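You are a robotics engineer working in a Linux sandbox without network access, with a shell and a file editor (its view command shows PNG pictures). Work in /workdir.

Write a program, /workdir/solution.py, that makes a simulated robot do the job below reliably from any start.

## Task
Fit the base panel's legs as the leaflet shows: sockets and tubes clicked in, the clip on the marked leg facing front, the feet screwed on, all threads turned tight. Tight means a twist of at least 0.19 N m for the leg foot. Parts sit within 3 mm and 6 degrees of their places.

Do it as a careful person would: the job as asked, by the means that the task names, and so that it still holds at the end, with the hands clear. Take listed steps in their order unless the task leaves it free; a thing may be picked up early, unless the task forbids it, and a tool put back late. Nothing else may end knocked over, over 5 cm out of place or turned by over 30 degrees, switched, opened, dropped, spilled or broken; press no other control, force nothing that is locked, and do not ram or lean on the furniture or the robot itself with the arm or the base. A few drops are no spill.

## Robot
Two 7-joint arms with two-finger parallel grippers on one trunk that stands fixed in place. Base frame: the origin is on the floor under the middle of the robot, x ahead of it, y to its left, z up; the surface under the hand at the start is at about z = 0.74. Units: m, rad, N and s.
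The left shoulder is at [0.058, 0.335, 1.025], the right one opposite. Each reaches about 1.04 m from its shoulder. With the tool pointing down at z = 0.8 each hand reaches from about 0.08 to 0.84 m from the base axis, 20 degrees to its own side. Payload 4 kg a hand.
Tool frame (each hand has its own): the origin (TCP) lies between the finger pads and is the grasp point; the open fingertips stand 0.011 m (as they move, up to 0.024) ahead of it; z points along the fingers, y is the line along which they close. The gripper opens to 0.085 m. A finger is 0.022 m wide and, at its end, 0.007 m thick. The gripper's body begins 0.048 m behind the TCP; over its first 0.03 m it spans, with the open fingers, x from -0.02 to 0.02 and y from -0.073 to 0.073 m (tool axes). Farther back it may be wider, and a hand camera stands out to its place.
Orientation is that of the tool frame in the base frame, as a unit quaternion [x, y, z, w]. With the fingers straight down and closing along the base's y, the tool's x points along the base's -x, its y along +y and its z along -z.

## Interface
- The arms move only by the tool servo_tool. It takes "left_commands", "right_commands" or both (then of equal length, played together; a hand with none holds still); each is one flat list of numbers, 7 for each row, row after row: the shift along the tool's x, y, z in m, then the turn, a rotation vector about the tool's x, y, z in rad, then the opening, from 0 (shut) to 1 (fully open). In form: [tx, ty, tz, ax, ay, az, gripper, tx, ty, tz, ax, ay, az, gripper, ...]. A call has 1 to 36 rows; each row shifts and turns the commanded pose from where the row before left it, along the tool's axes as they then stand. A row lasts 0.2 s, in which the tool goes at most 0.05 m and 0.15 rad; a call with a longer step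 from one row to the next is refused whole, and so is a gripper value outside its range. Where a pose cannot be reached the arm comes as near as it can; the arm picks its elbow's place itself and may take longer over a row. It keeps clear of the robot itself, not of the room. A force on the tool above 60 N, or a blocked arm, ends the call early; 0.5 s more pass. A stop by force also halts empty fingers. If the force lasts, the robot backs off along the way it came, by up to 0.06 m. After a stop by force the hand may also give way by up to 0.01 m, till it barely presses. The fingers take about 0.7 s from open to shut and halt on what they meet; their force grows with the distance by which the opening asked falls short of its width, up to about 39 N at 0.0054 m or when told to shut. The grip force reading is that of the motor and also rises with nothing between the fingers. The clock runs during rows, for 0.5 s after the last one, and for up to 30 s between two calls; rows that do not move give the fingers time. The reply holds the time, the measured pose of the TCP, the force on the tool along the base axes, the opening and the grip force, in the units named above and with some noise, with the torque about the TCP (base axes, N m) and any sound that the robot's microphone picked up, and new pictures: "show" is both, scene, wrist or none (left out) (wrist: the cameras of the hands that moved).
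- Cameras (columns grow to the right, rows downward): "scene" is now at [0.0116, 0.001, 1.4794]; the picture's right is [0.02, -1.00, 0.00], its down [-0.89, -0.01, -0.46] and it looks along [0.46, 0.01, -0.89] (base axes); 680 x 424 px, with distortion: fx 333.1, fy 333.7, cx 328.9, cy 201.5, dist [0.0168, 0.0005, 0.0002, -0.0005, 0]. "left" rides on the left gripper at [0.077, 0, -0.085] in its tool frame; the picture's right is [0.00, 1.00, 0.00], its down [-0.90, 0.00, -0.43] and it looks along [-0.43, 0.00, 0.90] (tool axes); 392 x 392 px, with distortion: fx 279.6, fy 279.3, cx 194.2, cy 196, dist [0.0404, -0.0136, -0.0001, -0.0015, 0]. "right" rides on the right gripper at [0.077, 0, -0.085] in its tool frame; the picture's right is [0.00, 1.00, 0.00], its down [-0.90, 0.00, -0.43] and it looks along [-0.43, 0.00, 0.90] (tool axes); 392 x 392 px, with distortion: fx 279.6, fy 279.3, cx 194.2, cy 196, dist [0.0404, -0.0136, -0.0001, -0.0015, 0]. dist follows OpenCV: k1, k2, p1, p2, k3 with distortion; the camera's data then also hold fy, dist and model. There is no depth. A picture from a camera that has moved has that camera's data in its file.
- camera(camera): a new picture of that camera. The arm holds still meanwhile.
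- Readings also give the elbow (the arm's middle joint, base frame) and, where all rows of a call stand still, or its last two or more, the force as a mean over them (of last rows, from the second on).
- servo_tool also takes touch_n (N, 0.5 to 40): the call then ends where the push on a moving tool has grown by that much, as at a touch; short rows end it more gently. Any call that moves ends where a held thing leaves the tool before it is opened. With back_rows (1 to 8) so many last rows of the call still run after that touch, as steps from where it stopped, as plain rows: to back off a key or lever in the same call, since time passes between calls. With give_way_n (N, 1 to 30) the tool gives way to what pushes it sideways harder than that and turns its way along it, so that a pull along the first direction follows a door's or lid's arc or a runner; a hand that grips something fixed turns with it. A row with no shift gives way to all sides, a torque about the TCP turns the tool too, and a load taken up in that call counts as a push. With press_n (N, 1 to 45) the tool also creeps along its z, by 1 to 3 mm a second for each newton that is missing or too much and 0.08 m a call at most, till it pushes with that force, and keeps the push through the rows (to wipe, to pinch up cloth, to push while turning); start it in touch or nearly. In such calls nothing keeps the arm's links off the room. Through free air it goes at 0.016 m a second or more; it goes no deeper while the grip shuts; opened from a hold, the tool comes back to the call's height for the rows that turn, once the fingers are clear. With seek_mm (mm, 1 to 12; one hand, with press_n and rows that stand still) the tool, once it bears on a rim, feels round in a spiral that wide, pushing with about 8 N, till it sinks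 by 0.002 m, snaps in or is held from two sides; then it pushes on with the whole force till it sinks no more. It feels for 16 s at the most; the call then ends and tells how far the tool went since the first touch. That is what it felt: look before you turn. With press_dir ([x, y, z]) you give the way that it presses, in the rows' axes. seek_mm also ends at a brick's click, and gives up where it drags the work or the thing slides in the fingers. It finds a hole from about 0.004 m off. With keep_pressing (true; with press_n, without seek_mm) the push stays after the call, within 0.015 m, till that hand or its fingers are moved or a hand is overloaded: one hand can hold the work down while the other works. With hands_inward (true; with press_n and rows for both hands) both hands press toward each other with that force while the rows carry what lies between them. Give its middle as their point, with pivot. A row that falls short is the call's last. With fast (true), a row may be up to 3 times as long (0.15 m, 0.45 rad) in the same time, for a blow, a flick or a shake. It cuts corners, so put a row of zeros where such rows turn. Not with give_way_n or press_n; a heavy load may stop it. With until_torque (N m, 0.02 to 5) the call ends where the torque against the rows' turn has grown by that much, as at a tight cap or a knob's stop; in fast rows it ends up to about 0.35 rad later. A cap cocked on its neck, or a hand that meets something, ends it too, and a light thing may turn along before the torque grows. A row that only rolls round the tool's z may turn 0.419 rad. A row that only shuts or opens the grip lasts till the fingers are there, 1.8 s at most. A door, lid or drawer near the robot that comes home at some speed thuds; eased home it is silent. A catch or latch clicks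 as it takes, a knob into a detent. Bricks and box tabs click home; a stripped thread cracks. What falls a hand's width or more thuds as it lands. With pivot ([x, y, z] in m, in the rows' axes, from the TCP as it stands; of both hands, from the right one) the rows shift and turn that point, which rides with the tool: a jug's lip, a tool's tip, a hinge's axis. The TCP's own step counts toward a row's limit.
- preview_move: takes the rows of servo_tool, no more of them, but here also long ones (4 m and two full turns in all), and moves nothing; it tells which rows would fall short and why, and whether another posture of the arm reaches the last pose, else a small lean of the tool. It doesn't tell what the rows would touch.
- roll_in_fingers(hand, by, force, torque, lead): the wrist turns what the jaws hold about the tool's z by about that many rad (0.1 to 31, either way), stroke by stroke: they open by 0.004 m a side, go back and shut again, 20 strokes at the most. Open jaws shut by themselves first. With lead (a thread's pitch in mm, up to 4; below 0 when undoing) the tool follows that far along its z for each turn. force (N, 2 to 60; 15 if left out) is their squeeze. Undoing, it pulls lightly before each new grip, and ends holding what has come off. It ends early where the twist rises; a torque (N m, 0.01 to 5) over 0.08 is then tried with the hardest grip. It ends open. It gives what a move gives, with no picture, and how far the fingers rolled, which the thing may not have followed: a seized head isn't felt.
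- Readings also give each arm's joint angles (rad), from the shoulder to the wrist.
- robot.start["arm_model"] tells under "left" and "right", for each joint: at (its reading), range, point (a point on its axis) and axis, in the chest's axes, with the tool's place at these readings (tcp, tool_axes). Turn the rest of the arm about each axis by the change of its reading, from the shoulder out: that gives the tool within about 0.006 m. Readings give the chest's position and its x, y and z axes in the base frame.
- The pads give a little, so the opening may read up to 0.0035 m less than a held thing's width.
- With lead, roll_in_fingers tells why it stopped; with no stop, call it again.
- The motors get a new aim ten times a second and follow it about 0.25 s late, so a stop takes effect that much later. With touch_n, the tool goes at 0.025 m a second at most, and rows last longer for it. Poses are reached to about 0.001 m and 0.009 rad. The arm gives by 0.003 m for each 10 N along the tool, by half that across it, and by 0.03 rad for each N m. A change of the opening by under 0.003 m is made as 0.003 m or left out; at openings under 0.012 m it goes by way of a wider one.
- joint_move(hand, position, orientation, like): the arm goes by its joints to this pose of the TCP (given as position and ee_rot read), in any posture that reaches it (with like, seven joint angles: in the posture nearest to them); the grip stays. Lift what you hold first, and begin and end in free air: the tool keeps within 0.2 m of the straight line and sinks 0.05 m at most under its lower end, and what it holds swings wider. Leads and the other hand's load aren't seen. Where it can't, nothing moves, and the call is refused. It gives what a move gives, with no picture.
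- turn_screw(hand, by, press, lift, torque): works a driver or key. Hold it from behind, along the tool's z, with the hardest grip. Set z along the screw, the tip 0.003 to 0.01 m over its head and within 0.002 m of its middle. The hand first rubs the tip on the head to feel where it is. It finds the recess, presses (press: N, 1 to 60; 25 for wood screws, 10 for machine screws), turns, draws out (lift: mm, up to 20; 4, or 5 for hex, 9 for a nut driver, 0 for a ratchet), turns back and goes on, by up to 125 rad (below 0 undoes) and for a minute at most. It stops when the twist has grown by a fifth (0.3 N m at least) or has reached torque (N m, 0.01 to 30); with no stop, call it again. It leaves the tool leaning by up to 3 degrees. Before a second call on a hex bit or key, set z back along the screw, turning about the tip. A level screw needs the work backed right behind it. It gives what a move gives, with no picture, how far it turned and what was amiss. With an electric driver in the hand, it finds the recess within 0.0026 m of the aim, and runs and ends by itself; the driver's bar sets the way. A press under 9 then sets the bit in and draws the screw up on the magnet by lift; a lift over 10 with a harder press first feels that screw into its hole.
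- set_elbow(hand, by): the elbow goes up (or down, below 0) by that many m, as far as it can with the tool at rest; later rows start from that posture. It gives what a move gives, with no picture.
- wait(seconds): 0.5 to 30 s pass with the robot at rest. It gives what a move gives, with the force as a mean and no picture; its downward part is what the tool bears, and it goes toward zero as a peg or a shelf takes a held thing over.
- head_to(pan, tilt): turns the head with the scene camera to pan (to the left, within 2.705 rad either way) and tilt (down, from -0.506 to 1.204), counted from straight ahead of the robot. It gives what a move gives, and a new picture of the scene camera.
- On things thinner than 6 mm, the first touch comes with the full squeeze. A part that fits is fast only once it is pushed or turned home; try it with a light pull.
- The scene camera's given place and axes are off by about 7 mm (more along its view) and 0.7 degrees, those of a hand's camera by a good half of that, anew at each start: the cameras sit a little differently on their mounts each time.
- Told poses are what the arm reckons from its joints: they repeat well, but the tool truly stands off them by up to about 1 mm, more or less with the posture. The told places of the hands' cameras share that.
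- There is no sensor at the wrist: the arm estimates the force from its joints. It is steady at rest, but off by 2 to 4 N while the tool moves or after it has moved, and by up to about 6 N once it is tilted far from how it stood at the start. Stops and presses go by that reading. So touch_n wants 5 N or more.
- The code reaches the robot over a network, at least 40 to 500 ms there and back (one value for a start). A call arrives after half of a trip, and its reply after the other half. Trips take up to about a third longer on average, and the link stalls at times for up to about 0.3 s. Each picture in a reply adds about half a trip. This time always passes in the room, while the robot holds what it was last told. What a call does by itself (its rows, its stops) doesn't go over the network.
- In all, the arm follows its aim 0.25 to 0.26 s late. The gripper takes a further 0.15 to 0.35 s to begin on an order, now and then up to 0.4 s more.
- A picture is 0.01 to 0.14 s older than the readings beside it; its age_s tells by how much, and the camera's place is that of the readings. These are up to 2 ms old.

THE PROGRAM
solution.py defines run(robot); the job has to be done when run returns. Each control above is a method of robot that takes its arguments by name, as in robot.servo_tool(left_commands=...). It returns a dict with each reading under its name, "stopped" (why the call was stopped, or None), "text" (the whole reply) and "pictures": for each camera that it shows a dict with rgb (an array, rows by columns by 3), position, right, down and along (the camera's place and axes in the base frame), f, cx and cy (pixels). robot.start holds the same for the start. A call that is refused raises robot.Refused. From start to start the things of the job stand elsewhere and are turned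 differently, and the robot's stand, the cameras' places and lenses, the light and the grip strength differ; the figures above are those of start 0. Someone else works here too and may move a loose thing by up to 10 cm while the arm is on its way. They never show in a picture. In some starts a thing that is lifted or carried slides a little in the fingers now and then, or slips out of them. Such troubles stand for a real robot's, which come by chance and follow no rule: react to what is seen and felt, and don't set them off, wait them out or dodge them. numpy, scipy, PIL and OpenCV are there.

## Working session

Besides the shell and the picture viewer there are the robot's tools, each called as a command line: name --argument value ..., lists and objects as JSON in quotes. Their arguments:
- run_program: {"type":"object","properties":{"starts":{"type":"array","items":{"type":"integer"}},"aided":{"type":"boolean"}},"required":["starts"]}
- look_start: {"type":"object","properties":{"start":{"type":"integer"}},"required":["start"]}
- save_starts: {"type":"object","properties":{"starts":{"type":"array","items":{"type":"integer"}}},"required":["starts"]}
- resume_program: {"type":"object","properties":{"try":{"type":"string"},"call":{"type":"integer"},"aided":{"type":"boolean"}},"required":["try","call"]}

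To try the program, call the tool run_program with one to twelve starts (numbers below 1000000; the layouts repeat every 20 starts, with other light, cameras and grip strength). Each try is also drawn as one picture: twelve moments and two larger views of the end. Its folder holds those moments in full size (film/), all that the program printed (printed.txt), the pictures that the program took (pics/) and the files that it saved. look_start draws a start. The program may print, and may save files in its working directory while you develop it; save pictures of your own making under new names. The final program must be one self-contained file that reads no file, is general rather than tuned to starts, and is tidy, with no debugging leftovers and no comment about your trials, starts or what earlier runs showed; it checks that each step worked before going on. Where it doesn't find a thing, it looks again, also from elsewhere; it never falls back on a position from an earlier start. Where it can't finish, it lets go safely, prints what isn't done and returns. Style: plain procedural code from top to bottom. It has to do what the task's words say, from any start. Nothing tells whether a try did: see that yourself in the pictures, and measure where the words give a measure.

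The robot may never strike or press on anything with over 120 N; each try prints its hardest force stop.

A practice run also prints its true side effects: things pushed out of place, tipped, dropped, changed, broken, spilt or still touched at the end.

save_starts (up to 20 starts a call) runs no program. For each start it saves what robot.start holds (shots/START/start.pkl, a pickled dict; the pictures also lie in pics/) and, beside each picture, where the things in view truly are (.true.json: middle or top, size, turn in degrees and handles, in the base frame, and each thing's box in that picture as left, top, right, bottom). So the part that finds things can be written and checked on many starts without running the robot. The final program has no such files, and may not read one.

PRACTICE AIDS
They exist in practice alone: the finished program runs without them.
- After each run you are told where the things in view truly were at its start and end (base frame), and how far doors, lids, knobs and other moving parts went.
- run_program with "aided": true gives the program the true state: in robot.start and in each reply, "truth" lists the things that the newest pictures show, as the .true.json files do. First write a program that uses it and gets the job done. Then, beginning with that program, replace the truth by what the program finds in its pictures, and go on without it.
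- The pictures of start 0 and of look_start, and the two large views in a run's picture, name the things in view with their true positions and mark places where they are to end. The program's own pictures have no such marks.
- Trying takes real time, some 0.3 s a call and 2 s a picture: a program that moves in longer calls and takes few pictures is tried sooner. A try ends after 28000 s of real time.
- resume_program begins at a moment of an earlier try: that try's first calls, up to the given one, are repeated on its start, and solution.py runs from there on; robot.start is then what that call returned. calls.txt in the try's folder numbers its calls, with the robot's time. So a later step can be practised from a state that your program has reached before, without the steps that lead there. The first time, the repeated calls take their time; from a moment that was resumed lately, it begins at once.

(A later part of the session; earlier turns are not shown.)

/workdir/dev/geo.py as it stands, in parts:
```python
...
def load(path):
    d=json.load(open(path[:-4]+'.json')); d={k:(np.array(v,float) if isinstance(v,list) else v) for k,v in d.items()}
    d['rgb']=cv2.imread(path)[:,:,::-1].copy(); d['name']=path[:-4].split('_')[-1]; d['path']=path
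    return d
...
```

run_program --starts '[1,3,7,8]' --aided true

```text
start 1: the program ran to its end; ended at 207 s after 161 calls; force stops 0; side effects: none; picture: runs/009_start1/film.png
truly, at the start (base frame, m): unit base panel middle [0.464, 0.072, 0.749], turned -86.0 degrees; leg clip middle [0.515, 0.351, 0.751], turned 90.0 degrees; leg socket middle [0.323, 0.438, 0.761], turned -81.0 degrees; leg tube middle [0.617, 0.309, 0.79], turned -117.0 degrees; leg foot middle [0.278, -0.216, 0.759], turned 88.0 degrees; leg socket middle [0.336, 0.354, 0.761], turned -81.0 degrees; leg tube middle [0.561, -0.216, 0.79], turned -100.0 degrees; leg foot middle [0.679, -0.276, 0.764], turned -77.0 degrees; leg socket middle [0.407, 0.451, 0.761], turned -81.0 degrees; leg tube middle [0.638, 0.378, 0.756], turned -15.0 degrees; leg foot middle [0.457, -0.355, 0.764], turned -31.0 degrees; leg socket middle [0.42, 0.367, 0.761], turned -81.0 degrees; leg tube middle [0.605, -0.302, 0.756], turned 31.0 degrees; leg foot middle [0.306, -0.375, 0.764], turned 12.0 degrees; foot board middle [0.395, -0.22, 0.752], turned -90.0 degrees; socket board middle [0.371, 0.403, 0.746], turned -81.0 degrees
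truly, at the end (base frame, m): unit base panel middle [0.464, 0.072, 0.749], turned -86.0 degrees; leg clip middle [0.515, 0.351, 0.751], turned 90.0 degrees; leg socket middle [0.324, 0.438, 0.761], turned -81.0 degrees; leg tube middle [0.617, 0.309, 0.79], turned -117.0 degrees; leg foot middle [0.278, -0.216, 0.759], turned 88.0 degrees; leg socket middle [0.334, 0.355, 0.761], turned -81.0 degrees; leg tube middle [0.56, -0.216, 0.79], turned -95.0 degrees; leg foot middle [0.679, -0.276, 0.764], turned -77.0 degrees; leg socket middle [0.407, 0.452, 0.761], turned -81.0 degrees; leg tube middle [0.638, 0.378, 0.756], turned -15.0 degrees; leg foot middle [0.458, -0.355, 0.764], turned -31.0 degrees; leg socket middle [0.42, 0.368, 0.761], turned -81.0 degrees; leg tube middle [0.605, -0.302, 0.756], turned 31.0 degrees; leg foot middle [0.306, -0.374, 0.764], turned 12.0 degrees; socket board middle [0.371, 0.403, 0.746], turned -81.0 degrees
sp leg tube [  74.4 -264.2  158.8] yaw 57.0 tilt 0 w 0.0 t 73.6 [0.617, 0.309, 0.79]
short left [0.617 0.309 0.95 ] 0.2767299044194537
short left [0.464 0.122 0.95 ] 0.2640788329268365
   carried leg tube [  71.9 -264.1  158.4] yaw 57.5 tilt 0 w 0.0 t 75.7 [0.617, 0.309, 0.79]
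short left [0.617 0.309 0.95 ] 0.27506948213133353
   back leg tube [  71.6 -262.5  157.9] yaw 57.5 tilt 0 w 0.0 t 77.0 [0.617, 0.309, 0.79]
short left [0.617 0.309 0.85 ] 0.2890043944302577
short left [0.617 0.309 0.83 ] 0.2894144605924175
grip left 0.65 0.0556 0.0
short left [0.3527 0.359  0.97  ] 0.022423202269078315
short left [0.3517 0.3592 0.97  ] 0.011381564040148414
short left [0.515 0.351 0.97 ] 0.163842393781341
short left [0.515 0.351 0.88 ] 0.17860582297338465
short left [0.515 0.351 0.817] 0.2087439100908096
short left [0.515 0.351 0.767] 0.23549218670690544
grip left 0 0.0 41.3
   grasp leg clip [  17.1 -146.1  199.5] yaw -93.3 tilt 0 w 0.0 t 91.3 [0.515, 0.351, 0.751]
short left [0.515 0.351 0.887] 0.16176649838579063
short left [0.464 0.122 0.887] 0.2654649129357776
   carried leg clip [  14.5 -142.2  198. ] yaw -92.9 tilt 0 w 0.0 t 93.5 [0.515, 0.351, 0.751]
short left [0.515 0.351 0.887] 0.1601266373842903
   back leg clip [  14.4 -141.4  196.9] yaw -92.9 tilt 0 w 0.0 t 94.8 [0.515, 0.351, 0.751]
short left [0.515 0.351 0.787] 0.21064370391730203
short left [0.515 0.351 0.767] 0.20820497112220931
grip left 0.92 0.0788 0.0
short left [0.3767 0.3639 0.97  ] 0.03463610832642717
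short left [0.3752 0.3644 1.05  ] 0.10430752609471673
grip right 0 0.0328 52.2
   grasp leg tube [-0.1  0.7 40.6] yaw -120.2 tilt 0 w 0.0328 t 136.3 
   carried leg tube [-0.3 -0.1 41. ] yaw -115.0 tilt 0 w 0.0328 t 140.7 
   back leg tube [ 0.7  0.1 40.2] yaw -115.0 tilt 0 w 0.0328 t 143.2 
grip right 0.65 0.0552 0.1
grip right 0 0.0575 51.4
   grasp leg foot [ 0.8  0.2 22. ] yaw -51.0 tilt 0 w 0.0575 t 161.3 
   carried leg foot [ 0.1 -0.  22.3] yaw -51.1 tilt 0 w 0.0575 t 166.2 
   back leg foot [ 0.2  0.6 22.4] yaw -51.1 tilt 0 w 0.0575 t 169.4 
grip right 0.92 0.0788 0.1
grip right 0 0.0567 51.8
   grasp leg foot [ 1.1 -0.1 21.8] yaw -8.0 tilt 0 w 0.0567 t 187.5 
   carried leg foot [ 0.8 -0.  21.6] yaw -8.1 tilt 0 w 0.0567 t 192.6 
   back leg foot [ 0.7  0.7 21.6] yaw -8.0 tilt 0 w 0.0567 t 195.8 
STOP stopped in row 6 (right hand): the force on the tool changed by as much as was asked; the commanded pose now lies on the row's line, as far along as the tool got
grip right 0.92 0.0783 0.0

start 3: the program ran to its end; ended at 220 s after 177 calls; force stops 0; side effects: none; picture: runs/009_start3/film.png
truly, at the start (base frame, m): unit base panel middle [0.365, -0.087, 0.749], turned -87.0 degrees; leg clip middle [0.582, 0.33, 0.751], turned -89.0 degrees; leg socket middle [0.279, 0.264, 0.761], turned -71.0 degrees; leg tube middle [0.484, 0.177, 0.79], turned -75.0 degrees; leg foot middle [0.388, -0.548, 0.764], turned 145.0 degrees; leg socket middle [0.307, 0.184, 0.761], turned -71.0 degrees; leg tube middle [0.59, -0.256, 0.79], turned -123.0 degrees; leg foot middle [0.486, -0.439, 0.764], turned 80.0 degrees; leg socket middle [0.359, 0.292, 0.761], turned -71.0 degrees; leg tube middle [0.488, 0.247, 0.79], turned -82.0 degrees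; leg foot middle [0.388, -0.327, 0.767], turned -90.0 degrees; leg socket middle [0.387, 0.211, 0.761], turned -71.0 degrees; leg tube middle [0.558, -0.337, 0.756], turned -2.0 degrees; leg foot middle [0.388, -0.412, 0.767], turned -90.0 degrees; leaflet middle [0.709, 0.025, 0.873], turned -105.0 degrees; socket board middle [0.333, 0.238, 0.746], turned -71.0 degrees
truly, at the end (base frame, m): unit base panel middle [0.365, -0.087, 0.749], turned -87.0 degrees; leg clip middle [0.582, 0.329, 0.751], turned -89.0 degrees; leg socket middle [0.279, 0.264, 0.761], turned -71.0 degrees; leg tube middle [0.484, 0.177, 0.79], turned -75.0 degrees; leg foot middle [0.388, -0.548, 0.764], turned 145.0 degrees; leg socket middle [0.307, 0.184, 0.761], turned -77.0 degrees; leg tube middle [0.59, -0.256, 0.79], turned -123.0 degrees; leg foot middle [0.486, -0.439, 0.764], turned 81.0 degrees; leg socket middle [0.36, 0.291, 0.761], turned -71.0 degrees; leg tube middle [0.489, 0.248, 0.79], turned -85.0 degrees; leg foot middle [0.388, -0.327, 0.767], turned -90.0 degrees; leg socket middle [0.387, 0.211, 0.761], turned -71.0 degrees; leg tube middle [0.558, -0.337, 0.756], turned -2.0 degrees; leg foot middle [0.388, -0.412, 0.767], turned -90.0 degrees; foot board middle [0.345, -0.37, 0.752], turned -90.0 degrees
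7 t 82.7 
   carried leg tube [-0.2  0.2 40.4] yaw 125.1 tilt 0 w 0.0327 t 86.6 
   back leg tube [-0.7  0.2 39.6] yaw 125.1 tilt 0 w 0.0327 t 88.9 
grip left 0.65 0.0555 0.1
grip left 0 0.0327 36.9
   grasp leg tube [ 0.2  0.6 39.5] yaw 117.6 tilt 0 w 0.0327 t 104.2 
   carried leg tube [ 0.2  0.9 40.5] yaw 114.6 tilt 0 w 0.0327 t 108.5 
   back leg tube [ 0.6  0.  39.8] yaw 114.7 tilt 0 w 0.0327 t 111.0 
grip left 0.65 0.0555 0.0
grip left 0 0.0603 36.8
   grasp leg clip [ 0.8  1.  16.4] yaw 89.7 tilt 0 w 0.0603 t 127.1 
   carried leg clip [-0.1  1.4 17. ] yaw 89.7 tilt 0 w 0.0603 t 131.6 
   back leg clip [ 1.1  0.4 16.1] yaw 89.9 tilt 0 w 0.0603 t 134.6 
grip left 0.92 0.0783 0.0
short right [ 0.5323 -0.3864  1.0098] 0.032734085904141605
short right [ 0.365  -0.0662  1.0492] 0.3451696606265186
short right [ 0.2928 -0.222   0.8715] 0.2908263635695404
short right [ 0.275  -0.2042  0.8715] 0.14519976847880944
short right [ 0.59  -0.256  0.97 ] 0.12344739770444735
short right [ 0.59  -0.256  0.88 ] 0.14898540196945467
short right [ 0.59  -0.256  0.88 ] 0.14580072016283036
short right [ 0.59  -0.256  0.83 ] 0.17669230317136048
grip right 0 0.0 21.1
   grasp leg tube [-89.   59.2 178.6] yaw -164.0 tilt 0 w 0.0 t 162.1 [0.59, -0.256, 0.79]
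short right [ 0.59  -0.256  0.95 ] 0.10821201412042931
short right [ 0.365 -0.137  0.95 ] 0.08605079895038742
   carried leg tube [-144.2   66.9  176. ] yaw -164.9 tilt 0 w 0.0 t 164.1 [0.59, -0.256, 0.79]
short right [ 0.59  -0.256  0.95 ] 0.13946519279017253
   back leg tube [-116.1   56.1  172.5] yaw -164.9 tilt 0 w 0.0 t 165.0 [0.59, -0.256, 0.79]
short right [ 0.59  -0.256  0.85 ] 0.12979568559855897
short right [ 0.59  -0.256  0.83 ] 0.11511985059059093
grip right 0.65 0.0561 0.0
short right [ 0.51   -0.2268  0.97  ] 0.021137644144984577
grip right 0 0.0576 36.4
   grasp leg foot [-0.1 -0.1 20.5] yaw 124.8 tilt 0 w 0.0576 t 181.9 
short right [ 0.365 -0.137  0.905] 0.11269964507486256
   carried leg foot [-0.5  0.2 20.4] yaw 124.8 tilt 0 w 0.0576 t 186.1 
   back leg foot [ 0.1 -0.1 20.5] yaw 124.8 tilt 0 w 0.0576 t 188.6 
grip right 0.92 0.0789 0.0
grip right 0 0.0573 36.4
   grasp leg foot [ 0.3 -0.5 21.4] yaw 60.3 tilt 0 w 0.0573 t 205.0 
short right [ 0.365 -0.137  0.905] 0.17303089319540602
   carried leg foot [ 0.2  0.4 21.2] yaw 60.9 tilt 0 w 0.0573 t 208.2 
   back leg foot [ 0.3  0.1 21.1] yaw 60.9 tilt 0 w 0.0573 t 209.8 
grip right 0.92 0.0789 0.0
short right [ 0.4864 -0.4383  1.05  ] 0.011458184847522845

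start 7: the program ran to its end; ended at 237 s after 177 calls; force stops 0; side effects: none; picture: runs/009_start7/film.png
truly, at the start (base frame, m): unit base panel middle [0.486, 0.04, 0.749], turned -88.0 degrees; leg clip middle [0.57, 0.458, 0.751], turned -48.0 degrees; leg socket middle [0.317, 0.39, 0.761], turned -76.0 degrees; leg tube middle [0.613, 0.304, 0.79], turned -59.0 degrees; leg foot middle [0.455, -0.425, 0.764], turned 57.0 degrees; leg socket middle [0.337, 0.308, 0.761], turned -76.0 degrees; leg tube middle [0.605, -0.197, 0.79], turned -73.0 degrees; leg foot middle [0.318, -0.364, 0.759], turned -11.0 degrees; leg socket middle [0.399, 0.41, 0.761], turned -76.0 degrees; leg tube middle [0.622, 0.37, 0.79], turned -99.0 degrees; leg foot middle [0.494, -0.205, 0.759], turned -95.0 degrees; leg socket middle [0.419, 0.328, 0.761], turned -76.0 degrees; leg tube middle [0.691, -0.346, 0.756], turned -12.0 degrees; leg foot middle [0.545, -0.305, 0.764], turned -44.0 degrees; foot board middle [0.376, -0.253, 0.752], turned -90.0 degrees; leaflet middle [0.782, -0.019, 0.873], turned -101.0 degrees
truly, at the end (base frame, m): unit base panel middle [0.486, 0.04, 0.749], turned -88.0 degrees; leg clip middle [0.571, 0.458, 0.751], turned -48.0 degrees; leg socket middle [0.317, 0.391, 0.761], turned -82.0 degrees; leg tube middle [0.613, 0.304, 0.79], turned -59.0 degrees; leg foot middle [0.455, -0.425, 0.764], turned 57.0 degrees; leg socket middle [0.337, 0.308, 0.761], turned -76.0 degrees; leg tube middle [0.604, -0.196, 0.79], turned -73.0 degrees; leg foot middle [0.318, -0.364, 0.759], turned -11.0 degrees; leg socket middle [0.4, 0.41, 0.761], turned -76.0 degrees; leg tube middle [0.622, 0.37, 0.79], turned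 -100.0 degrees; leg foot middle [0.494, -0.205, 0.759], turned -95.0 degrees; leg socket middle [0.42, 0.328, 0.761], turned -76.0 degrees; leg tube middle [0.691, -0.346, 0.756], turned -12.0 degrees; leg foot middle [0.544, -0.305, 0.764], turned -44.0 degrees; socket board middle [0.369, 0.359, 0.746], turned -77.0 degrees
id 486_40_2692
grip left 0 0.042 36.2
   grasp leg socket [ 0.1  0.1 22.9] yaw 89.9 tilt 0 w 0.042 t 36.5 
   carried leg socket [-1.  -0.7 23.5] yaw 90.0 tilt 0 w 0.042 t 40.9 
   back leg socket [-0.6  0.4 23.2] yaw 90.0 tilt 0 w 0.042 t 43.5 
grip left 0.7 0.0596 0.0
grip left 0 0.042 36.3
   grasp leg socket [ 0.9 -0.3 24. ] yaw 90.4 tilt 0 w 0.042 t 59.1 
   carried leg socket [-0.3 -0.4 24. ] yaw 89.4 tilt 0 w 0.042 t 62.8 
   back leg socket [ 0.6  0.3 24.3] yaw 90.4 tilt 0 w 0.042 t 65.0 
STOP stopped in row 5 (left hand): the force on the tool changed by as much as was asked; the commanded pose now lies on the row's line, as far along as the tool got
grip left 0.7 0.0596 0.1
grip left 0 0.0328 37.0
   grasp leg tube [-0.1 -0.4 39.9] yaw 141.0 tilt 0 w 0.0328 t 81.0 
   carried leg tube [-0.  -0.5 40.4] yaw 141.4 tilt 0 w 0.0328 t 85.1 
   back leg tube [-0.3 -0.1 40.5] yaw 141.2 tilt 0 w 0.0328 t 87.3 
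grip left 0.65 0.0556 0.1
grip left 0 0.0328 36.6
   grasp leg tube [ 0.4 -0.6 39.7] yaw 99.9 tilt 1 w 0.0328 t 102.7 
   carried leg tube [ 0.1 -0.1 39.2] yaw 99.9 tilt 0 w 0.0328 t 106.8 
   back leg tube [ 0.8 -0.5 39.7] yaw 99.9 tilt 0 w 0.0328 t 109.3 
grip left 0.65 0.0556 0.1
grip left 0 0.0604 36.7
   grasp leg clip [ 1.  -0.3 17. ] yaw 90.0 tilt 0 w 0.0604 t 126.0 
   carried leg clip [ 0.2 -0.7 16.5] yaw 90.2 tilt 0 w 0.0604 t 130.4 
   back leg clip [ 0.5  0.4 16.9] yaw 90.2 tilt 0 w 0.0604 t 133.2 
grip left 0.92 0.0784 0.1
grip right 0 0.0328 36.9
   grasp leg tube [ 0.7 -0.  40.1] yaw -92.6 tilt 0 w 0.0328 t 170.2 
   carried leg tube [ 0.5  0.1 40.4] yaw -92.8 tilt 0 w 0.0328 t 173.7 
   back leg tube [ 1.1 -0.1 40.2] yaw -92.8 tilt 0 w 0.0328 t 175.8 
grip right 0.65 0.0556 0.0
grip right 0 0.0576 36.3
   grasp leg foot [ 0.2 -0.2 21.2] yaw 36.8 tilt 0 w 0.0576 t 192.6 
   carried leg foot [-0.4  0.1 20.8] yaw 36.8 tilt 0 w 0.0576 t 197.1 
   back leg foot [ 0.3  0.4 20.6] yaw 36.8 tilt 0 w 0.0576 t 200.8 
grip right 0.92 0.0788 0.0
grip right 0 0.0568 36.9
   grasp leg foot [ 0.6 -0.1 21.2] yaw -64.0 tilt 0 w 0.0568 t 217.9 
   carried leg foot [ 0.4  0.3 21.4] yaw -64.0 tilt 0 w 0.0568 t 222.7 
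   back leg foot [-0.2 -0.4 21.6] yaw -64.0 tilt 0 w 0.0568 t 225.8 
grip right 0.92 0.0784 0.1

start 8: the program ran to its end; ended at 194 s after 141 calls; force stops 0; side effects: none; picture: runs/009_start8/film.png
truly, at the start (base frame, m): unit base panel middle [0.499, 0.06, 0.749], turned 177.0 degrees; leg clip middle [0.7, 0.392, 0.751], turned -73.0 degrees; leg socket middle [0.334, 0.396, 0.761], turned -87.0 degrees; leg tube middle [0.672, 0.277, 0.79], turned -74.0 degrees; leg foot middle [0.455, -0.156, 0.764], turned 93.0 degrees; leg socket middle [0.338, 0.311, 0.761], turned -87.0 degrees; leg tube middle [0.633, -0.215, 0.756], turned -157.0 degrees; leg foot middle [0.402, -0.313, 0.767], turned -90.0 degrees; leg socket middle [0.419, 0.399, 0.761], turned -87.0 degrees; leg tube middle [0.609, 0.305, 0.756], turned 78.0 degrees; leg foot middle [0.611, -0.382, 0.764], turned -6.0 degrees; leg socket middle [0.422, 0.315, 0.761], turned -87.0 degrees; leg tube middle [0.6, -0.289, 0.79], turned -101.0 degrees; leg foot middle [0.51, -0.444, 0.764], turned 144.0 degrees; foot board middle [0.445, -0.27, 0.752], turned -90.0 degrees; socket board middle [0.378, 0.355, 0.746], turned -87.0 degrees
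truly, at the end (base frame, m): unit base panel middle [0.499, 0.06, 0.749], turned 177.0 degrees; leg clip middle [0.7, 0.392, 0.751], turned -73.0 degrees; leg socket middle [0.335, 0.395, 0.761], turned -87.0 degrees; leg tube middle [0.671, 0.278, 0.79], turned -74.0 degrees; leg foot middle [0.456, -0.156, 0.764], turned 93.0 degrees; leg socket middle [0.338, 0.31, 0.761], turned -88.0 degrees; leg tube middle [0.633, -0.215, 0.756], turned -157.0 degrees; leg foot middle [0.403, -0.312, 0.767], turned -90.0 degrees; leg socket middle [0.419, 0.399, 0.761], turned -87.0 degrees; leg tube middle [0.609, 0.305, 0.756], turned 78.0 degrees; leg foot middle [0.611, -0.382, 0.764], turned -6.0 degrees; leg socket middle [0.422, 0.315, 0.761], turned -87.0 degrees; leg tube middle [0.602, -0.29, 0.79], turned -97.0 degrees; leg foot middle [0.51, -0.444, 0.764], turned 144.0 degrees; socket board middle [0.378, 0.355, 0.746], turned -87.0 degrees
id 499_60_3148
grip left 0 0.0421 39.4
   grasp leg socket [ 0.6 -0.3 23.5] yaw 90.0 tilt 0 w 0.0421 t 37.4 
   carried leg socket [ 1.  -0.3 23.3] yaw 90.0 tilt 0 w 0.0421 t 41.8 
   back leg socket [ 0.9 -0.1 23.4] yaw 89.1 tilt 0 w 0.0421 t 44.5 
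grip left 0.7 0.0598 0.1
grip left 0 0.0421 39.0
   grasp leg socket [ 0.4  0.1 23.3] yaw 89.4 tilt 0 w 0.0421 t 60.8 
   carried leg socket [ 0.1  0.1 23.8] yaw 89.3 tilt 0 w 0.0421 t 64.8 
   back leg socket [ 0.7 -0.3 22.8] yaw 89.3 tilt 0 w 0.0421 t 67.0 
grip left 0.7 0.0598 0.1
grip left 0 0.0328 39.8
   grasp leg tube [ 0.1 -0.  39.1] yaw 125.7 tilt 0 w 0.0328 t 84.3 
   carried leg tube [-0.5  0.2 38.7] yaw 125.7 tilt 0 w 0.0328 t 88.5 
   back leg tube [-0.5 -0.1 38.5] yaw 125.7 tilt 0 w 0.0328 t 90.8 
grip left 0.65 0.0554 0.1
grip right 0 0.0328 39.8
   grasp leg tube [ 0.   0.9 40. ] yaw -120.6 tilt 0 w 0.0328 t 130.4 
   carried leg tube [ 0.2  0.  39.3] yaw -116.7 tilt 1 w 0.0328 t 134.9 
   back leg tube [ 0.6  1.  39.6] yaw -116.6 tilt 1 w 0.0328 t 137.7 
grip right 0.65 0.0554 0.0
grip right 0 0.0576 39.6
   grasp leg foot [-0.1  0.6 21.9] yaw 73.0 tilt 1 w 0.0576 t 154.1 
   carried leg foot [-0.4 -0.3 21.6] yaw 73.0 tilt 1 w 0.0576 t 157.7 
   back leg foot [ 0.1  1.  21.7] yaw 73.0 tilt 1 w 0.0576 t 159.7 
grip right 0.92 0.0788 0.0
grip right 0 0.0576 39.8
   grasp leg foot [ 0.9  1.2 21.5] yaw -110.0 tilt 0 w 0.0576 t 176.8 
   carried leg foot [ 1.1  0.4 21.7] yaw -110.0 tilt 0 w 0.0576 t 181.0 
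   back leg foot [ 0.7  0.7 21.7] yaw -110.0 tilt 0 w 0.0576 t 183.8 
grip right 0.92 0.0788 0.1
```

```bash
cd /workdir; ls runs; ls runs/009*; ls *.json
```

```text
002_start0
003_start0
004_start0
005_start0
006_start0
007_start0
008_start0
009_start1
009_start3
009_start7
009_start8
runs/009_start1:
calls.txt
film
film.png
log_464_72_3310.json
pics
printed.txt
solution.py

runs/009_start3:
calls.txt
film
film.png
log_365_-87_2816.json
pics
printed.txt
solution.py

runs/009_start7:
calls.txt
film
film.png
log_486_40_2692.json
pics
printed.txt
solution.py

runs/009_start8:
calls.txt
film
film.png
log_499_60_3148.json
pics
printed.txt
solution.pyls: cannot access '*.json': No such file or directory
```

```bash
cd /workdir; python3 - <<'E'
import json,glob,numpy as np
for s in (1,3):
    L=json.load(open(glob.glob(f'runs/009_start{s}/log*')[0]))
    print('start',s)
    for e in L:
        h=e['cam']
        if h=='scene' or (s==1)!=(h=='left'): continue
        st=e['state']; print(e['tag'],h,np.round(st[h+'_position'],2),st[h+'_joint angles'],np.round(st[h+'_elbow'],2))
E
head -20 runs/009_start1/printed.txt; head -20 runs/009_start3/printed.txt
```

```text
start 1
survey left [0.31 0.37 1.01] [0.789, 0.888, 2.133, 2.014, -0.651, 1.833, -2.7] [0.3  0.11 1.29]
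survey left [0.49 0.37 1.01] [0.55, 1.061, 1.885, 1.504, -1.042, 2.051, -3.067] [0.38 0.15 1.23]
cal left [0.49 0.37 1.01] [0.56, 1.059, 1.888, 1.515, -1.04, 2.047, -3.065] [0.38 0.14 1.22]
cal left [0.49 0.37 1.01] [0.562, 1.061, 1.888, 1.52, -1.038, 2.046, -3.061] [0.38 0.14 1.23]
cal left [0.48 0.35 1.  ] [0.618, 1.11, 1.958, 1.613, -1.059, 2.046, -3.058] [0.38 0.12 1.21]
cal left [0.36 0.14 0.93] [1.59, 1.194, 2.1, 2.1, -1.051, 1.641, -2.646] [ 0.07 -0.06  1.17]
pre left [0.32 0.44 0.88] [0.532, 1.26, 2.077, 2.283, -1.0, 1.719, -2.997] [0.41 0.14 1.15]
pre left [0.32 0.44 0.83] [0.504, 1.346, 1.981, 2.358, -1.127, 1.691, -2.936] [0.43 0.14 1.11]
grasp left [0.32 0.44 0.78] [0.485, 1.459, 1.857, 2.4, -1.283, 1.679, -2.923] [0.44 0.15 1.07]
carried left [0.35 0.38 0.9 ] [0.609, 1.447, 2.313, 2.215, -0.967, 2.051, -3.063] [0.41 0.1  1.07]
back left [0.32 0.44 0.9 ] [0.499, 1.283, 2.18, 2.243, -0.946, 1.826, -2.955] [0.42 0.15 1.14]
pre left [0.34 0.36 0.88] [0.672, 1.499, 2.316, 2.304, -0.963, 2.047, -3.06] [0.4  0.08 1.05]
pre left [0.34 0.35 0.83] [0.674, 1.604, 2.238, 2.368, -1.077, 2.047, -3.065] [0.4  0.08 1.01]
grasp left [0.34 0.35 0.83] [0.674, 1.625, 2.222, 2.381, -1.101, 2.049, -3.067] [0.4  0.08 1.  ]
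carried left [0.33 0.35 0.9 ] [0.677, 1.442, 2.358, 2.265, -0.909, 2.051, -3.054] [0.4  0.08 1.07]
back left [0.34 0.35 0.9 ] [0.677, 1.443, 2.356, 2.262, -0.911, 2.053, -3.058] [0.4  0.08 1.07]
pre left [0.34 0.36 0.95] [0.688, 1.34, 2.402, 2.185, -0.848, 2.053, -3.058] [0.39 0.08 1.12]
pre left [0.34 0.36 0.95] [0.681, 1.339, 2.388, 2.178, -0.857, 2.056, -3.054] [0.39 0.08 1.12]
grasp left [0.34 0.36 0.94] [0.681, 1.346, 2.381, 2.175, -0.871, 2.059, -3.054] [0.39 0.08 1.11]
carried left [0.34 0.36 0.94] [0.681, 1.346, 2.377, 2.173, -0.874, 2.058, -3.051] [0.39 0.08 1.11]
back left [0.35 0.36 0.94] [0.681, 1.349, 2.374, 2.169, -0.88, 2.061, -3.056] [0.39 0.08 1.11]
pre left [0.35 0.36 0.96] [0.681, 1.309, 2.37, 2.135, -0.887, 2.054, -3.058] [0.39 0.09 1.13]
pre left [0.36 0.36 0.95] [0.679, 1.318, 2.36, 2.136, -0.902, 2.054, -3.056] [0.39 0.09 1.13]
grasp left [0.36 0.36 0.95] [0.674, 1.335, 2.342, 2.14, -0.929, 2.053, -3.06] [0.39 0.09 1.12]
carried left [0.36 0.36 0.94] [0.677, 1.339, 2.339, 2.145, -0.941, 2.051, -3.056] [0.39 0.08 1.12]
back left [0.36 0.36 0.94] [0.677, 1.342, 2.337, 2.145, -0.946, 2.053, -3.058] [0.39 0.09 1.12]
start 3
survey right [ 0.31 -0.39  1.01] [0.745, 0.873, 2.101, 1.998, -0.646, 1.812, -2.691] [ 0.31 -0.12  1.29]
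survey right [ 0.5  -0.39  1.01] [0.504, 1.063, 1.868, 1.466, -1.056, 2.049, -3.06] [ 0.39 -0.16  1.22]
cal right [ 0.5  -0.38  1.01] [0.52, 1.061, 1.876, 1.484, -1.054, 2.046, -3.065] [ 0.39 -0.16  1.23]
cal right [ 0.49 -0.38  1.01] [0.529, 1.061, 1.881, 1.504, -1.052, 2.04, -3.067] [ 0.39 -0.16  1.23]
cal right [ 0.38 -0.29  0.93] [0.885, 1.318, 2.227, 2.086, -0.976, 2.049, -3.061] [ 0.33 -0.02  1.13]
cal right [ 0.26 -0.15  0.93] [1.714, 1.33, 2.423, 2.307, -0.876, 1.826, -2.482] [0.02 0.08 1.12]
pre right [ 0.47 -0.22  0.97] [1.005, 1.326, 2.187, 1.754, -1.197, 2.046, -3.067] [0.29 0.01 1.12]
pre right [ 0.48 -0.22  0.96] [0.998, 1.328, 2.18, 1.754, -1.203, 2.042, -3.063] [0.29 0.01 1.12]
grasp right [ 0.48 -0.22  0.96] [0.988, 1.339, 2.185, 1.759, -1.215, 2.054, -3.063] [0.3  0.   1.12]
carried right [ 0.43 -0.19  0.95] [1.131, 1.358, 2.231, 1.878, -1.159, 2.047, -3.058] [0.25 0.04 1.11]
back right [ 0.46 -0.2   0.95] [1.052, 1.36, 2.199, 1.81, -1.208, 2.054, -3.065] [0.28 0.02 1.11]
pre right [ 0.39 -0.55  0.88] [0.274, 1.166, 1.787, 1.965, -1.114, 1.602, -2.625] [ 0.44 -0.24  1.18]
pre right [ 0.39 -0.55  0.84] [0.257, 1.227, 1.703, 2.011, -1.203, 1.541, -2.597] [ 0.45 -0.24  1.16]
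grasp right [ 0.39 -0.55  0.78] [0.243, 1.314, 1.614, 2.053, -1.321, 1.491, -2.553] [ 0.46 -0.24  1.12]
carried right [ 0.37 -0.25  0.9 ] [1.028, 1.442, 2.258, 2.142, -1.038, 2.051, -3.065] [0.29 0.02 1.07]
back right [ 0.39 -0.55  0.9 ] [0.267, 1.169, 1.864, 1.92, -1.091, 1.686, -2.618] [ 0.44 -0.24  1.18]
pre right [ 0.49 -0.44  0.88] [0.534, 1.286, 1.847, 1.817, -1.225, 1.751, -3.012] [ 0.42 -0.14  1.14]
pre right [ 0.49 -0.44  0.84] [0.529, 1.354, 1.782, 1.862, -1.302, 1.709, -2.983] [ 0.42 -0.13  1.11]
grasp right [ 0.49 -0.44  0.79] [0.524, 1.436, 1.705, 1.895, -1.401, 1.656, -2.979] [ 0.43 -0.13  1.08]
carried right [ 0.43 -0.3   0.9 ] [0.845, 1.442, 2.178, 2.005, -1.164, 2.049, -3.06] [ 0.35 -0.03  1.07]
back right [ 0.49 -0.44  0.91] [0.518, 1.278, 1.913, 1.78, -1.208, 1.827, -3.0] [ 0.42 -0.14  1.14]
id 464_72_3310
short left [0.5323 0.3714 1.0098] 0.04132133689884864
short left [0.464  0.0512 1.0492] 0.3207833965461674
short left [0.3918 0.207  0.8715] 0.23268245592987646
short left [0.374  0.1892 0.8715] 0.23147750807471038
grip left 0 0.042 51.7
   grasp leg socket [ 0.2 -0.3 22.9] yaw 89.9 tilt 0 w 0.042 t 32.3 
short left [0.464 0.122 0.904] 0.2803687928425701
   carried leg socket [ 0.1 -0.2 23.2] yaw 89.9 tilt 0 w 0.042 t 35.8 
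   back leg socket [ 0.1  0.1 23.2] yaw 89.8 tilt 0 w 0.042 t 37.4 
grip left 0.7 0.0596 0.2
short left [0.336 0.354 0.97 ] 0.018749133313302815
short left [0.336 0.354 0.784] 0.04180346875559486
grip left 0 0.0 41.3
   grasp leg socket [-0.1 -0.5 65. ] yaw 89.9 tilt 0 w 0.0 t 53.8 [0.336, 0.354, 0.761]
short left [0.464 0.122 0.904] 0.266132560954123
   carried leg socket [  0.3  -1.  143.2] yaw 90.4 tilt 0 w 0.0 t 58.1 [0.336, 0.354, 0.761]
   back leg socket [  0.2  -0.1 142.9] yaw 90.4 tilt 0 w 0.0 t 59.5 [0.336, 0.354, 0.761]
short left [0.336 0.354 0.784] 0.01195366052721929
grip left 0.7 0.0596 0.1
id 365_-87_2816
grip left 0 0.042 37.0
   grasp leg socket [-0.8  0.9 22.8] yaw 89.9 tilt 0 w 0.042 t 37.7 
   carried leg socket [-0.5  0.3 23.3] yaw 89.9 tilt 0 w 0.042 t 41.5 
   back leg socket [ 0.4  0.4 22.6] yaw 83.9 tilt 0 w 0.0417 t 43.6 
grip left 0.7 0.0597 0.1
grip left 0 0.042 36.7
   grasp leg socket [ 0.7  0.2 23.1] yaw 89.8 tilt 0 w 0.042 t 59.8 
   carried leg socket [ 0.5  0.7 23.6] yaw 89.8 tilt 0 w 0.042 t 63.9 
   back leg socket [ 1.2  0.5 23.3] yaw 89.8 tilt 0 w 0.042 t 66.4 
grip left 0.7 0.0597 0.1
grip left 0 0.0327 36.5
   grasp leg tube [-0.2  0.2 40. ] yaw 125.2 tilt 0 w 0.0327 t 82.7 
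   carried leg tube [-0.2  0.2 40.4] yaw 125.1 tilt 0 w 0.0327 t 86.6 
   back leg tube [-0.7  0.2 39.6] yaw 125.1 tilt 0 w 0.0327 t 88.9 
grip left 0.65 0.0555 0.1
grip left 0 0.0327 36.9
   grasp leg tube [ 0.2  0.6 39.5] yaw 117.6 tilt 0 w 0.0327 t 104.2 
   carried leg tube [ 0.2  0.9 40.5] yaw 114.6 tilt 0 w 0.0327 t 108.5 
   back leg tube [ 0.6  0.  39.8] yaw 114.7 tilt 0 w 0.0327 t 111.0 
```

```bash
cd /workdir; python3 - <<'E'
import json,glob,numpy as np,pickle
from scipy.spatial.transform import Rotation as Rot
np.set_printoptions(precision=2,suppress=True,linewidth=170)
u=lambda v:v/np.linalg.norm(v)
for s in (7,):
    L=json.load(open(glob.glob(f'runs/009_start{s}/log*')[0]))
    for e in L:
        h=e['cam']
        if h=='scene' or e['tag'] in('pre','back'): continue
        sg=1 if h=='left' else -1
        st=e['state']; p=np.array(st[h+'_position']); R=Rot.from_quat(st[h+'_ee_rot']).as_matrix(); E=np.array(st[h+'_elbow'])
        S=np.array([0.058,0.335*sg,1.025]); W=p-0.3095*R[:,2]; d=np.linalg.norm(W-S); a=u(W-S); up=u(np.array([0,0,1])-a*a[2]); side=sg*np.cross(up,a)
        sw=np.degrees(np.arctan2((E-S)@side,(E-S)@up)); f=u(W-E); a6=u(np.cross(f,R[:,2]))
        j4=np.arccos((d*d-0.4215**2-0.3145**2)/(2*0.4215*0.3145))
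        print(e['tag'],h,p,np.array(st[h+'_joint angles']),'sw %.0f L %.3f %.3f'%(sw,np.linalg.norm(E-S),np.linalg.norm(W-E)),'j4 %.2f j6 %.2f j7 %.2f'%(j4,np.arccos(f@R[:,2]),sg*np.arctan2(np.cross(-a6,R[:,1])@R[:,2],-a6@R[:,1])))
for s in range(20):
    d=pickle.load(open(f'shots/{s}/start.pkl','rb')); print(s,np.array(d['left_joint angles']),np.array(d['right_joint angles']),np.array(d['left_position']),np.array(d['right_position']),{k:round(v['f']) for k,v in d['pictures'].items()},d['pictures']['left']['rgb'].shape[:2],d['pictures']['scene']['rgb'].shape[:2])
E
```

```text
survey left [0.31 0.34 1.01] [-0.74  0.02 -0.55  1.98 -0.13  1.26  2.34] sw 0 L 0.421 0.315 j4 2.00 j6 1.26 j7 2.32
survey left [0.53 0.34 1.01] [-0.46  0.57 -0.6   1.32  0.15  1.42  1.99] sw 21 L 0.420 0.314 j4 1.34 j6 1.42 j7 1.97
cal left [0.49 0.02 1.05] [ 0.17  0.49 -0.55  1.32  0.04  1.24  0.92] sw 18 L 0.421 0.314 j4 1.32 j6 1.24 j7 0.90
cal left [0.41 0.18 0.87] [ 0.36  0.42 -0.07  1.97  0.04  0.76 -0.45] sw 2 L 0.422 0.315 j4 1.96 j6 0.76 j7 -0.48
cal left [0.4  0.16 0.87] [ 0.11  0.45 -0.49  1.98  0.3   0.77  0.8 ] sw 13 L 0.422 0.314 j4 1.99 j6 0.78 j7 0.78
cal left [0.38 0.11 0.93] [ 0.07  0.39 -0.85  1.95  0.57  0.91  1.76] sw 20 L 0.422 0.315 j4 1.96 j6 0.92 j7 1.73
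grasp left [0.32 0.39 0.78] [-0.4   0.49 -0.21  2.43  0.4   0.25  1.15] sw 7 L 0.420 0.314 j4 2.44 j6 0.26 j7 1.07
carried left [0.49 0.09 0.9 ] [ 0.21  0.62 -0.49  1.57  0.32  1.03  0.54] sw 18 L 0.422 0.315 j4 1.57 j6 1.04 j7 0.52
grasp left [0.34 0.31 0.79] [-0.19  0.51 -0.35  2.39  0.57  0.31  0.68] sw 11 L 0.421 0.314 j4 2.39 j6 0.32 j7 0.62
carried left [0.49 0.09 0.9 ] [ 0.15  0.64 -0.59  1.56  0.39  1.06  0.5 ] sw 22 L 0.422 0.314 j4 1.56 j6 1.07 j7 0.47
grasp left [0.61 0.3  0.83] [-0.29  0.89 -0.63  1.39  0.55  1.05  1.48] sw 29 L 0.421 0.315 j4 1.40 j6 1.06 j7 1.46
carried left [0.49 0.09 0.95] [ 0.07  0.62 -0.73  1.49  0.43  1.2   1.06] sw 26 L 0.422 0.314 j4 1.49 j6 1.21 j7 1.04
grasp left [0.62 0.37 0.83] [-0.39  0.91 -0.63  1.34  0.56  1.08  1.6 ] sw 29 L 0.421 0.314 j4 1.35 j6 1.09 j7 1.58
carried left [0.49 0.09 0.95] [ 0.09  0.62 -0.71  1.47  0.42  1.21  1.06] sw 26 L 0.422 0.314 j4 1.48 j6 1.22 j7 1.04
grasp left [0.57 0.46 0.77] [-0.46  0.87 -0.36  1.55  0.41  0.79  0.76] sw 17 L 0.420 0.315 j4 1.56 j6 0.80 j7 0.74
carried left [0.49 0.09 0.89] [ 0.24  0.63 -0.45  1.58  0.31  1.    0.06] sw 16 L 0.422 0.314 j4 1.58 j6 1.01 j7 0.04
survey right [ 0.31 -0.26  1.01] [-0.47  0.   -0.55  2.   -0.16  1.22  2.08] sw -0 L 0.421 0.314 j4 2.01 j6 1.22 j7 2.05
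survey right [ 0.53 -0.26  1.01] [-0.28  0.55 -0.55  1.33  0.11  1.38  1.86] sw 19 L 0.421 0.315 j4 1.34 j6 1.38 j7 1.84
cal right [0.49 0.06 1.05] [ 0.38  0.58 -0.46  1.15  0.06  1.28  0.8 ] sw 18 L 0.423 0.314 j4 1.15 j6 1.28 j7 0.78
cal right [ 0.41 -0.1   0.87] [ 0.59  0.48  0.01  1.84  0.    0.82 -0.59] sw 1 L 0.423 0.314 j4 1.83 j6 0.81 j7 -0.62
cal right [ 0.4  -0.08  0.87] [ 0.34  0.52 -0.43  1.85  0.27  0.83  0.67] sw 14 L 0.422 0.314 j4 1.85 j6 0.84 j7 0.65
cal right [ 0.38 -0.03  0.93] [ 0.34  0.49 -0.75  1.78  0.59  1.    1.62] sw 22 L 0.422 0.315 j4 1.79 j6 1.01 j7 1.61
grasp right [ 0.61 -0.2   0.83] [ 0.01  0.86 -0.44  1.35  0.39  1.03  1.4 ] sw 20 L 0.422 0.315 j4 1.35 j6 1.04 j7 1.37
carried right [ 0.49 -0.01  0.95] [ 0.37  0.66 -0.5   1.32  0.31  1.24  1.04] sw 20 L 0.423 0.314 j4 1.31 j6 1.25 j7 1.01
grasp right [ 0.46 -0.43  0.79] [-0.49  0.67 -0.36  1.97  0.41  0.58  1.78] sw 14 L 0.420 0.315 j4 1.98 j6 0.59 j7 1.74
carried right [ 0.49 -0.01  0.9 ] [ 0.37  0.7  -0.48  1.4   0.34  1.11  1.03] sw 19 L 0.423 0.314 j4 1.40 j6 1.12 j7 1.00
grasp right [ 0.55 -0.31  0.79] [-0.22  0.79 -0.42  1.69  0.44  0.75  1.5 ] sw 18 L 0.421 0.314 j4 1.70 j6 0.76 j7 1.47
carried right [ 0.49 -0.01  0.9 ] [ 0.36  0.71 -0.5   1.4   0.35  1.12  1.01] sw 20 L 0.423 0.315 j4 1.39 j6 1.13 j7 0.99
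0 [-0.39  0.66 -1.    1.43  0.56  1.35  2.51] [-0.08  0.52 -0.68  1.37  0.33  1.36  2.54] [0.54 0.25 0.98] [ 0.51 -0.17  1.02] {'scene': 333, 'right': 280, 'left': 280} (392, 392) (424, 680)
1 [ 0.64  0.6   1.05  1.48 -0.53  1.37 -2.7 ] [ 0.03  0.6  -0.68  1.27  0.37  1.4   2.45] [0.54 0.32 0.99] [ 0.53 -0.13  1.01] {'scene': 331, 'right': 280, 'left': 280} (392, 392) (424, 680)
2 [-0.38  0.52 -0.92  1.57  0.42  1.26  2.53] [-0.13  0.32 -0.78  1.48  0.23  1.43  2.49] [0.49 0.24 0.99] [ 0.43 -0.16  1.07] {'scene': 313, 'right': 280, 'left': 280} (392, 392) (424, 680)
3 [-0.04  0.57 -0.73  1.32  0.38  1.39  2.47] [ 0.7   0.46  1.2   1.42 -0.43  1.54 -2.66] [0.52 0.15 1.02] [ 0.5  -0.35  1.08] {'scene': 282, 'right': 280, 'left': 280} (392, 392) (424, 680)
4 [ 0.42  0.65 -0.29  0.87  0.17  1.64  2.5 ] [ 0.51  0.45  0.92  1.55 -0.36  1.32 -2.69] [0.54 0.04 1.07] [ 0.5  -0.37  1.01] {'scene': 323, 'right': 280, 'left': 280} (392, 392) (424, 680)
5 [-0.11  0.48 -0.69  1.33  0.3   1.43  2.57] [-0.14  0.32 -0.77  1.5   0.22  1.41  2.5 ] [0.51 0.19 1.05] [ 0.43 -0.16  1.07] {'scene': 368, 'right': 280, 'left': 280} (392, 392) (424, 680)
6 [-0.59  0.44 -1.07  1.53  0.39  1.4   2.63] [-0.13  0.58 -0.77  1.44  0.41  1.29  2.47] [0.47 0.28 1.05] [ 0.52 -0.17  0.98] {'scene': 275, 'right': 280, 'left': 280} (392, 392) (424, 680)
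7 [-0.4   0.37 -0.83  1.4   0.27  1.49  2.72] [ 0.    0.6  -0.7   1.33  0.38  1.34  2.44] [0.48 0.26 1.08] [ 0.53 -0.13  0.99] {'scene': 269, 'right': 280, 'left': 280} (392, 392) (424, 680)
8 [-0.2   0.42 -0.58  1.61  0.25  1.19  2.71] [-0.22  0.57 -0.84  1.48  0.43  1.29  2.47] [0.49 0.24 0.98] [ 0.51 -0.19  0.99] {'scene': 315, 'right': 280, 'left': 280} (392, 392) (424, 680)
9 [-0.47  0.38 -0.9   1.45  0.29  1.46  2.72] [ 0.07  0.6  -0.61  1.33  0.34  1.32  2.47] [0.47 0.27 1.07] [ 0.53 -0.13  0.99] {'scene': 302, 'right': 280, 'left': 280} (392, 392) (424, 680)
10 [-0.21  0.41 -0.67  1.46  0.26  1.36  2.68] [-0.14  0.34 -0.79  1.53  0.24  1.38  2.48] [0.49 0.23 1.04] [ 0.43 -0.16  1.06] {'scene': 314, 'right': 280, 'left': 280} (392, 392) (424, 680)
11 [-0.2   0.4  -0.58  1.58  0.23  1.22  2.73] [-0.32  0.27 -0.88  1.56  0.21  1.41  2.56] [0.49 0.24 1.  ] [ 0.42 -0.2   1.07] {'scene': 327, 'right': 280, 'left': 280} (392, 392) (424, 680)
12 [ 0.73  0.43  1.18  1.52 -0.4   1.46 -2.68] [ 0.3   0.37 -0.37  1.29  0.13  1.5   2.49] [0.48 0.35 1.06] [ 0.45 -0.1   1.09] {'scene': 291, 'right': 280, 'left': 280} (392, 392) (424, 680)
13 [-0.24  0.56 -0.9   1.43  0.44  1.36  2.47] [-0.18  0.52 -0.81  1.36  0.37  1.42  2.52] [0.51 0.19 1.01] [ 0.51 -0.19  1.04] {'scene': 328, 'right': 280, 'left': 280} (392, 392) (424, 680)
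14 [ 0.15  0.63 -0.55  1.29  0.32  1.31  2.45] [-0.83  0.6  -1.52  1.54  0.6   1.56  2.46] [0.53 0.1  0.98] [ 0.45 -0.31  1.07] {'scene': 357, 'right': 280, 'left': 280} (392, 392) (424, 680)
15 [ 0.04  0.58 -0.64  1.31  0.34  1.35  2.47] [-0.66  0.56 -1.35  1.46  0.55  1.55  2.47] [0.53 0.13 1.  ] [ 0.47 -0.27  1.07] {'scene': 306, 'right': 280, 'left': 280} (392, 392) (424, 680)
16 [ 0.05  0.21 -0.41  1.54  0.09  1.41  2.67] [-0.35  0.51 -1.    1.39  0.43  1.47  2.52] [0.42 0.19 1.08] [ 0.5  -0.22  1.06] {'scene': 279, 'right': 280, 'left': 280} (392, 392) (424, 680)
17 [-0.24  0.43 -0.69  1.5   0.28  1.31  2.66] [-0.23  0.34 -0.89  1.53  0.26  1.41  2.47] [0.49 0.23 1.02] [ 0.43 -0.17  1.06] {'scene': 363, 'right': 280, 'left': 280} (392, 392) (424, 680)
18 [-0.57  0.47 -1.42  1.52  0.47  1.55  2.29] [-0.12  0.33 -0.76  1.52  0.23  1.38  2.48] [0.41 0.2  1.09] [ 0.43 -0.16  1.06] {'scene': 324, 'right': 280, 'left': 280} (392, 392) (424, 680)
19 [-0.79  0.69 -1.64  1.5   0.69  1.66  2.36] [ 0.27  0.38 -0.41  1.36  0.15  1.44  2.48] [0.45 0.3  1.08] [ 0.45 -0.1   1.07] {'scene': 279, 'right': 280, 'left': 280} (392, 392) (424, 680)
```

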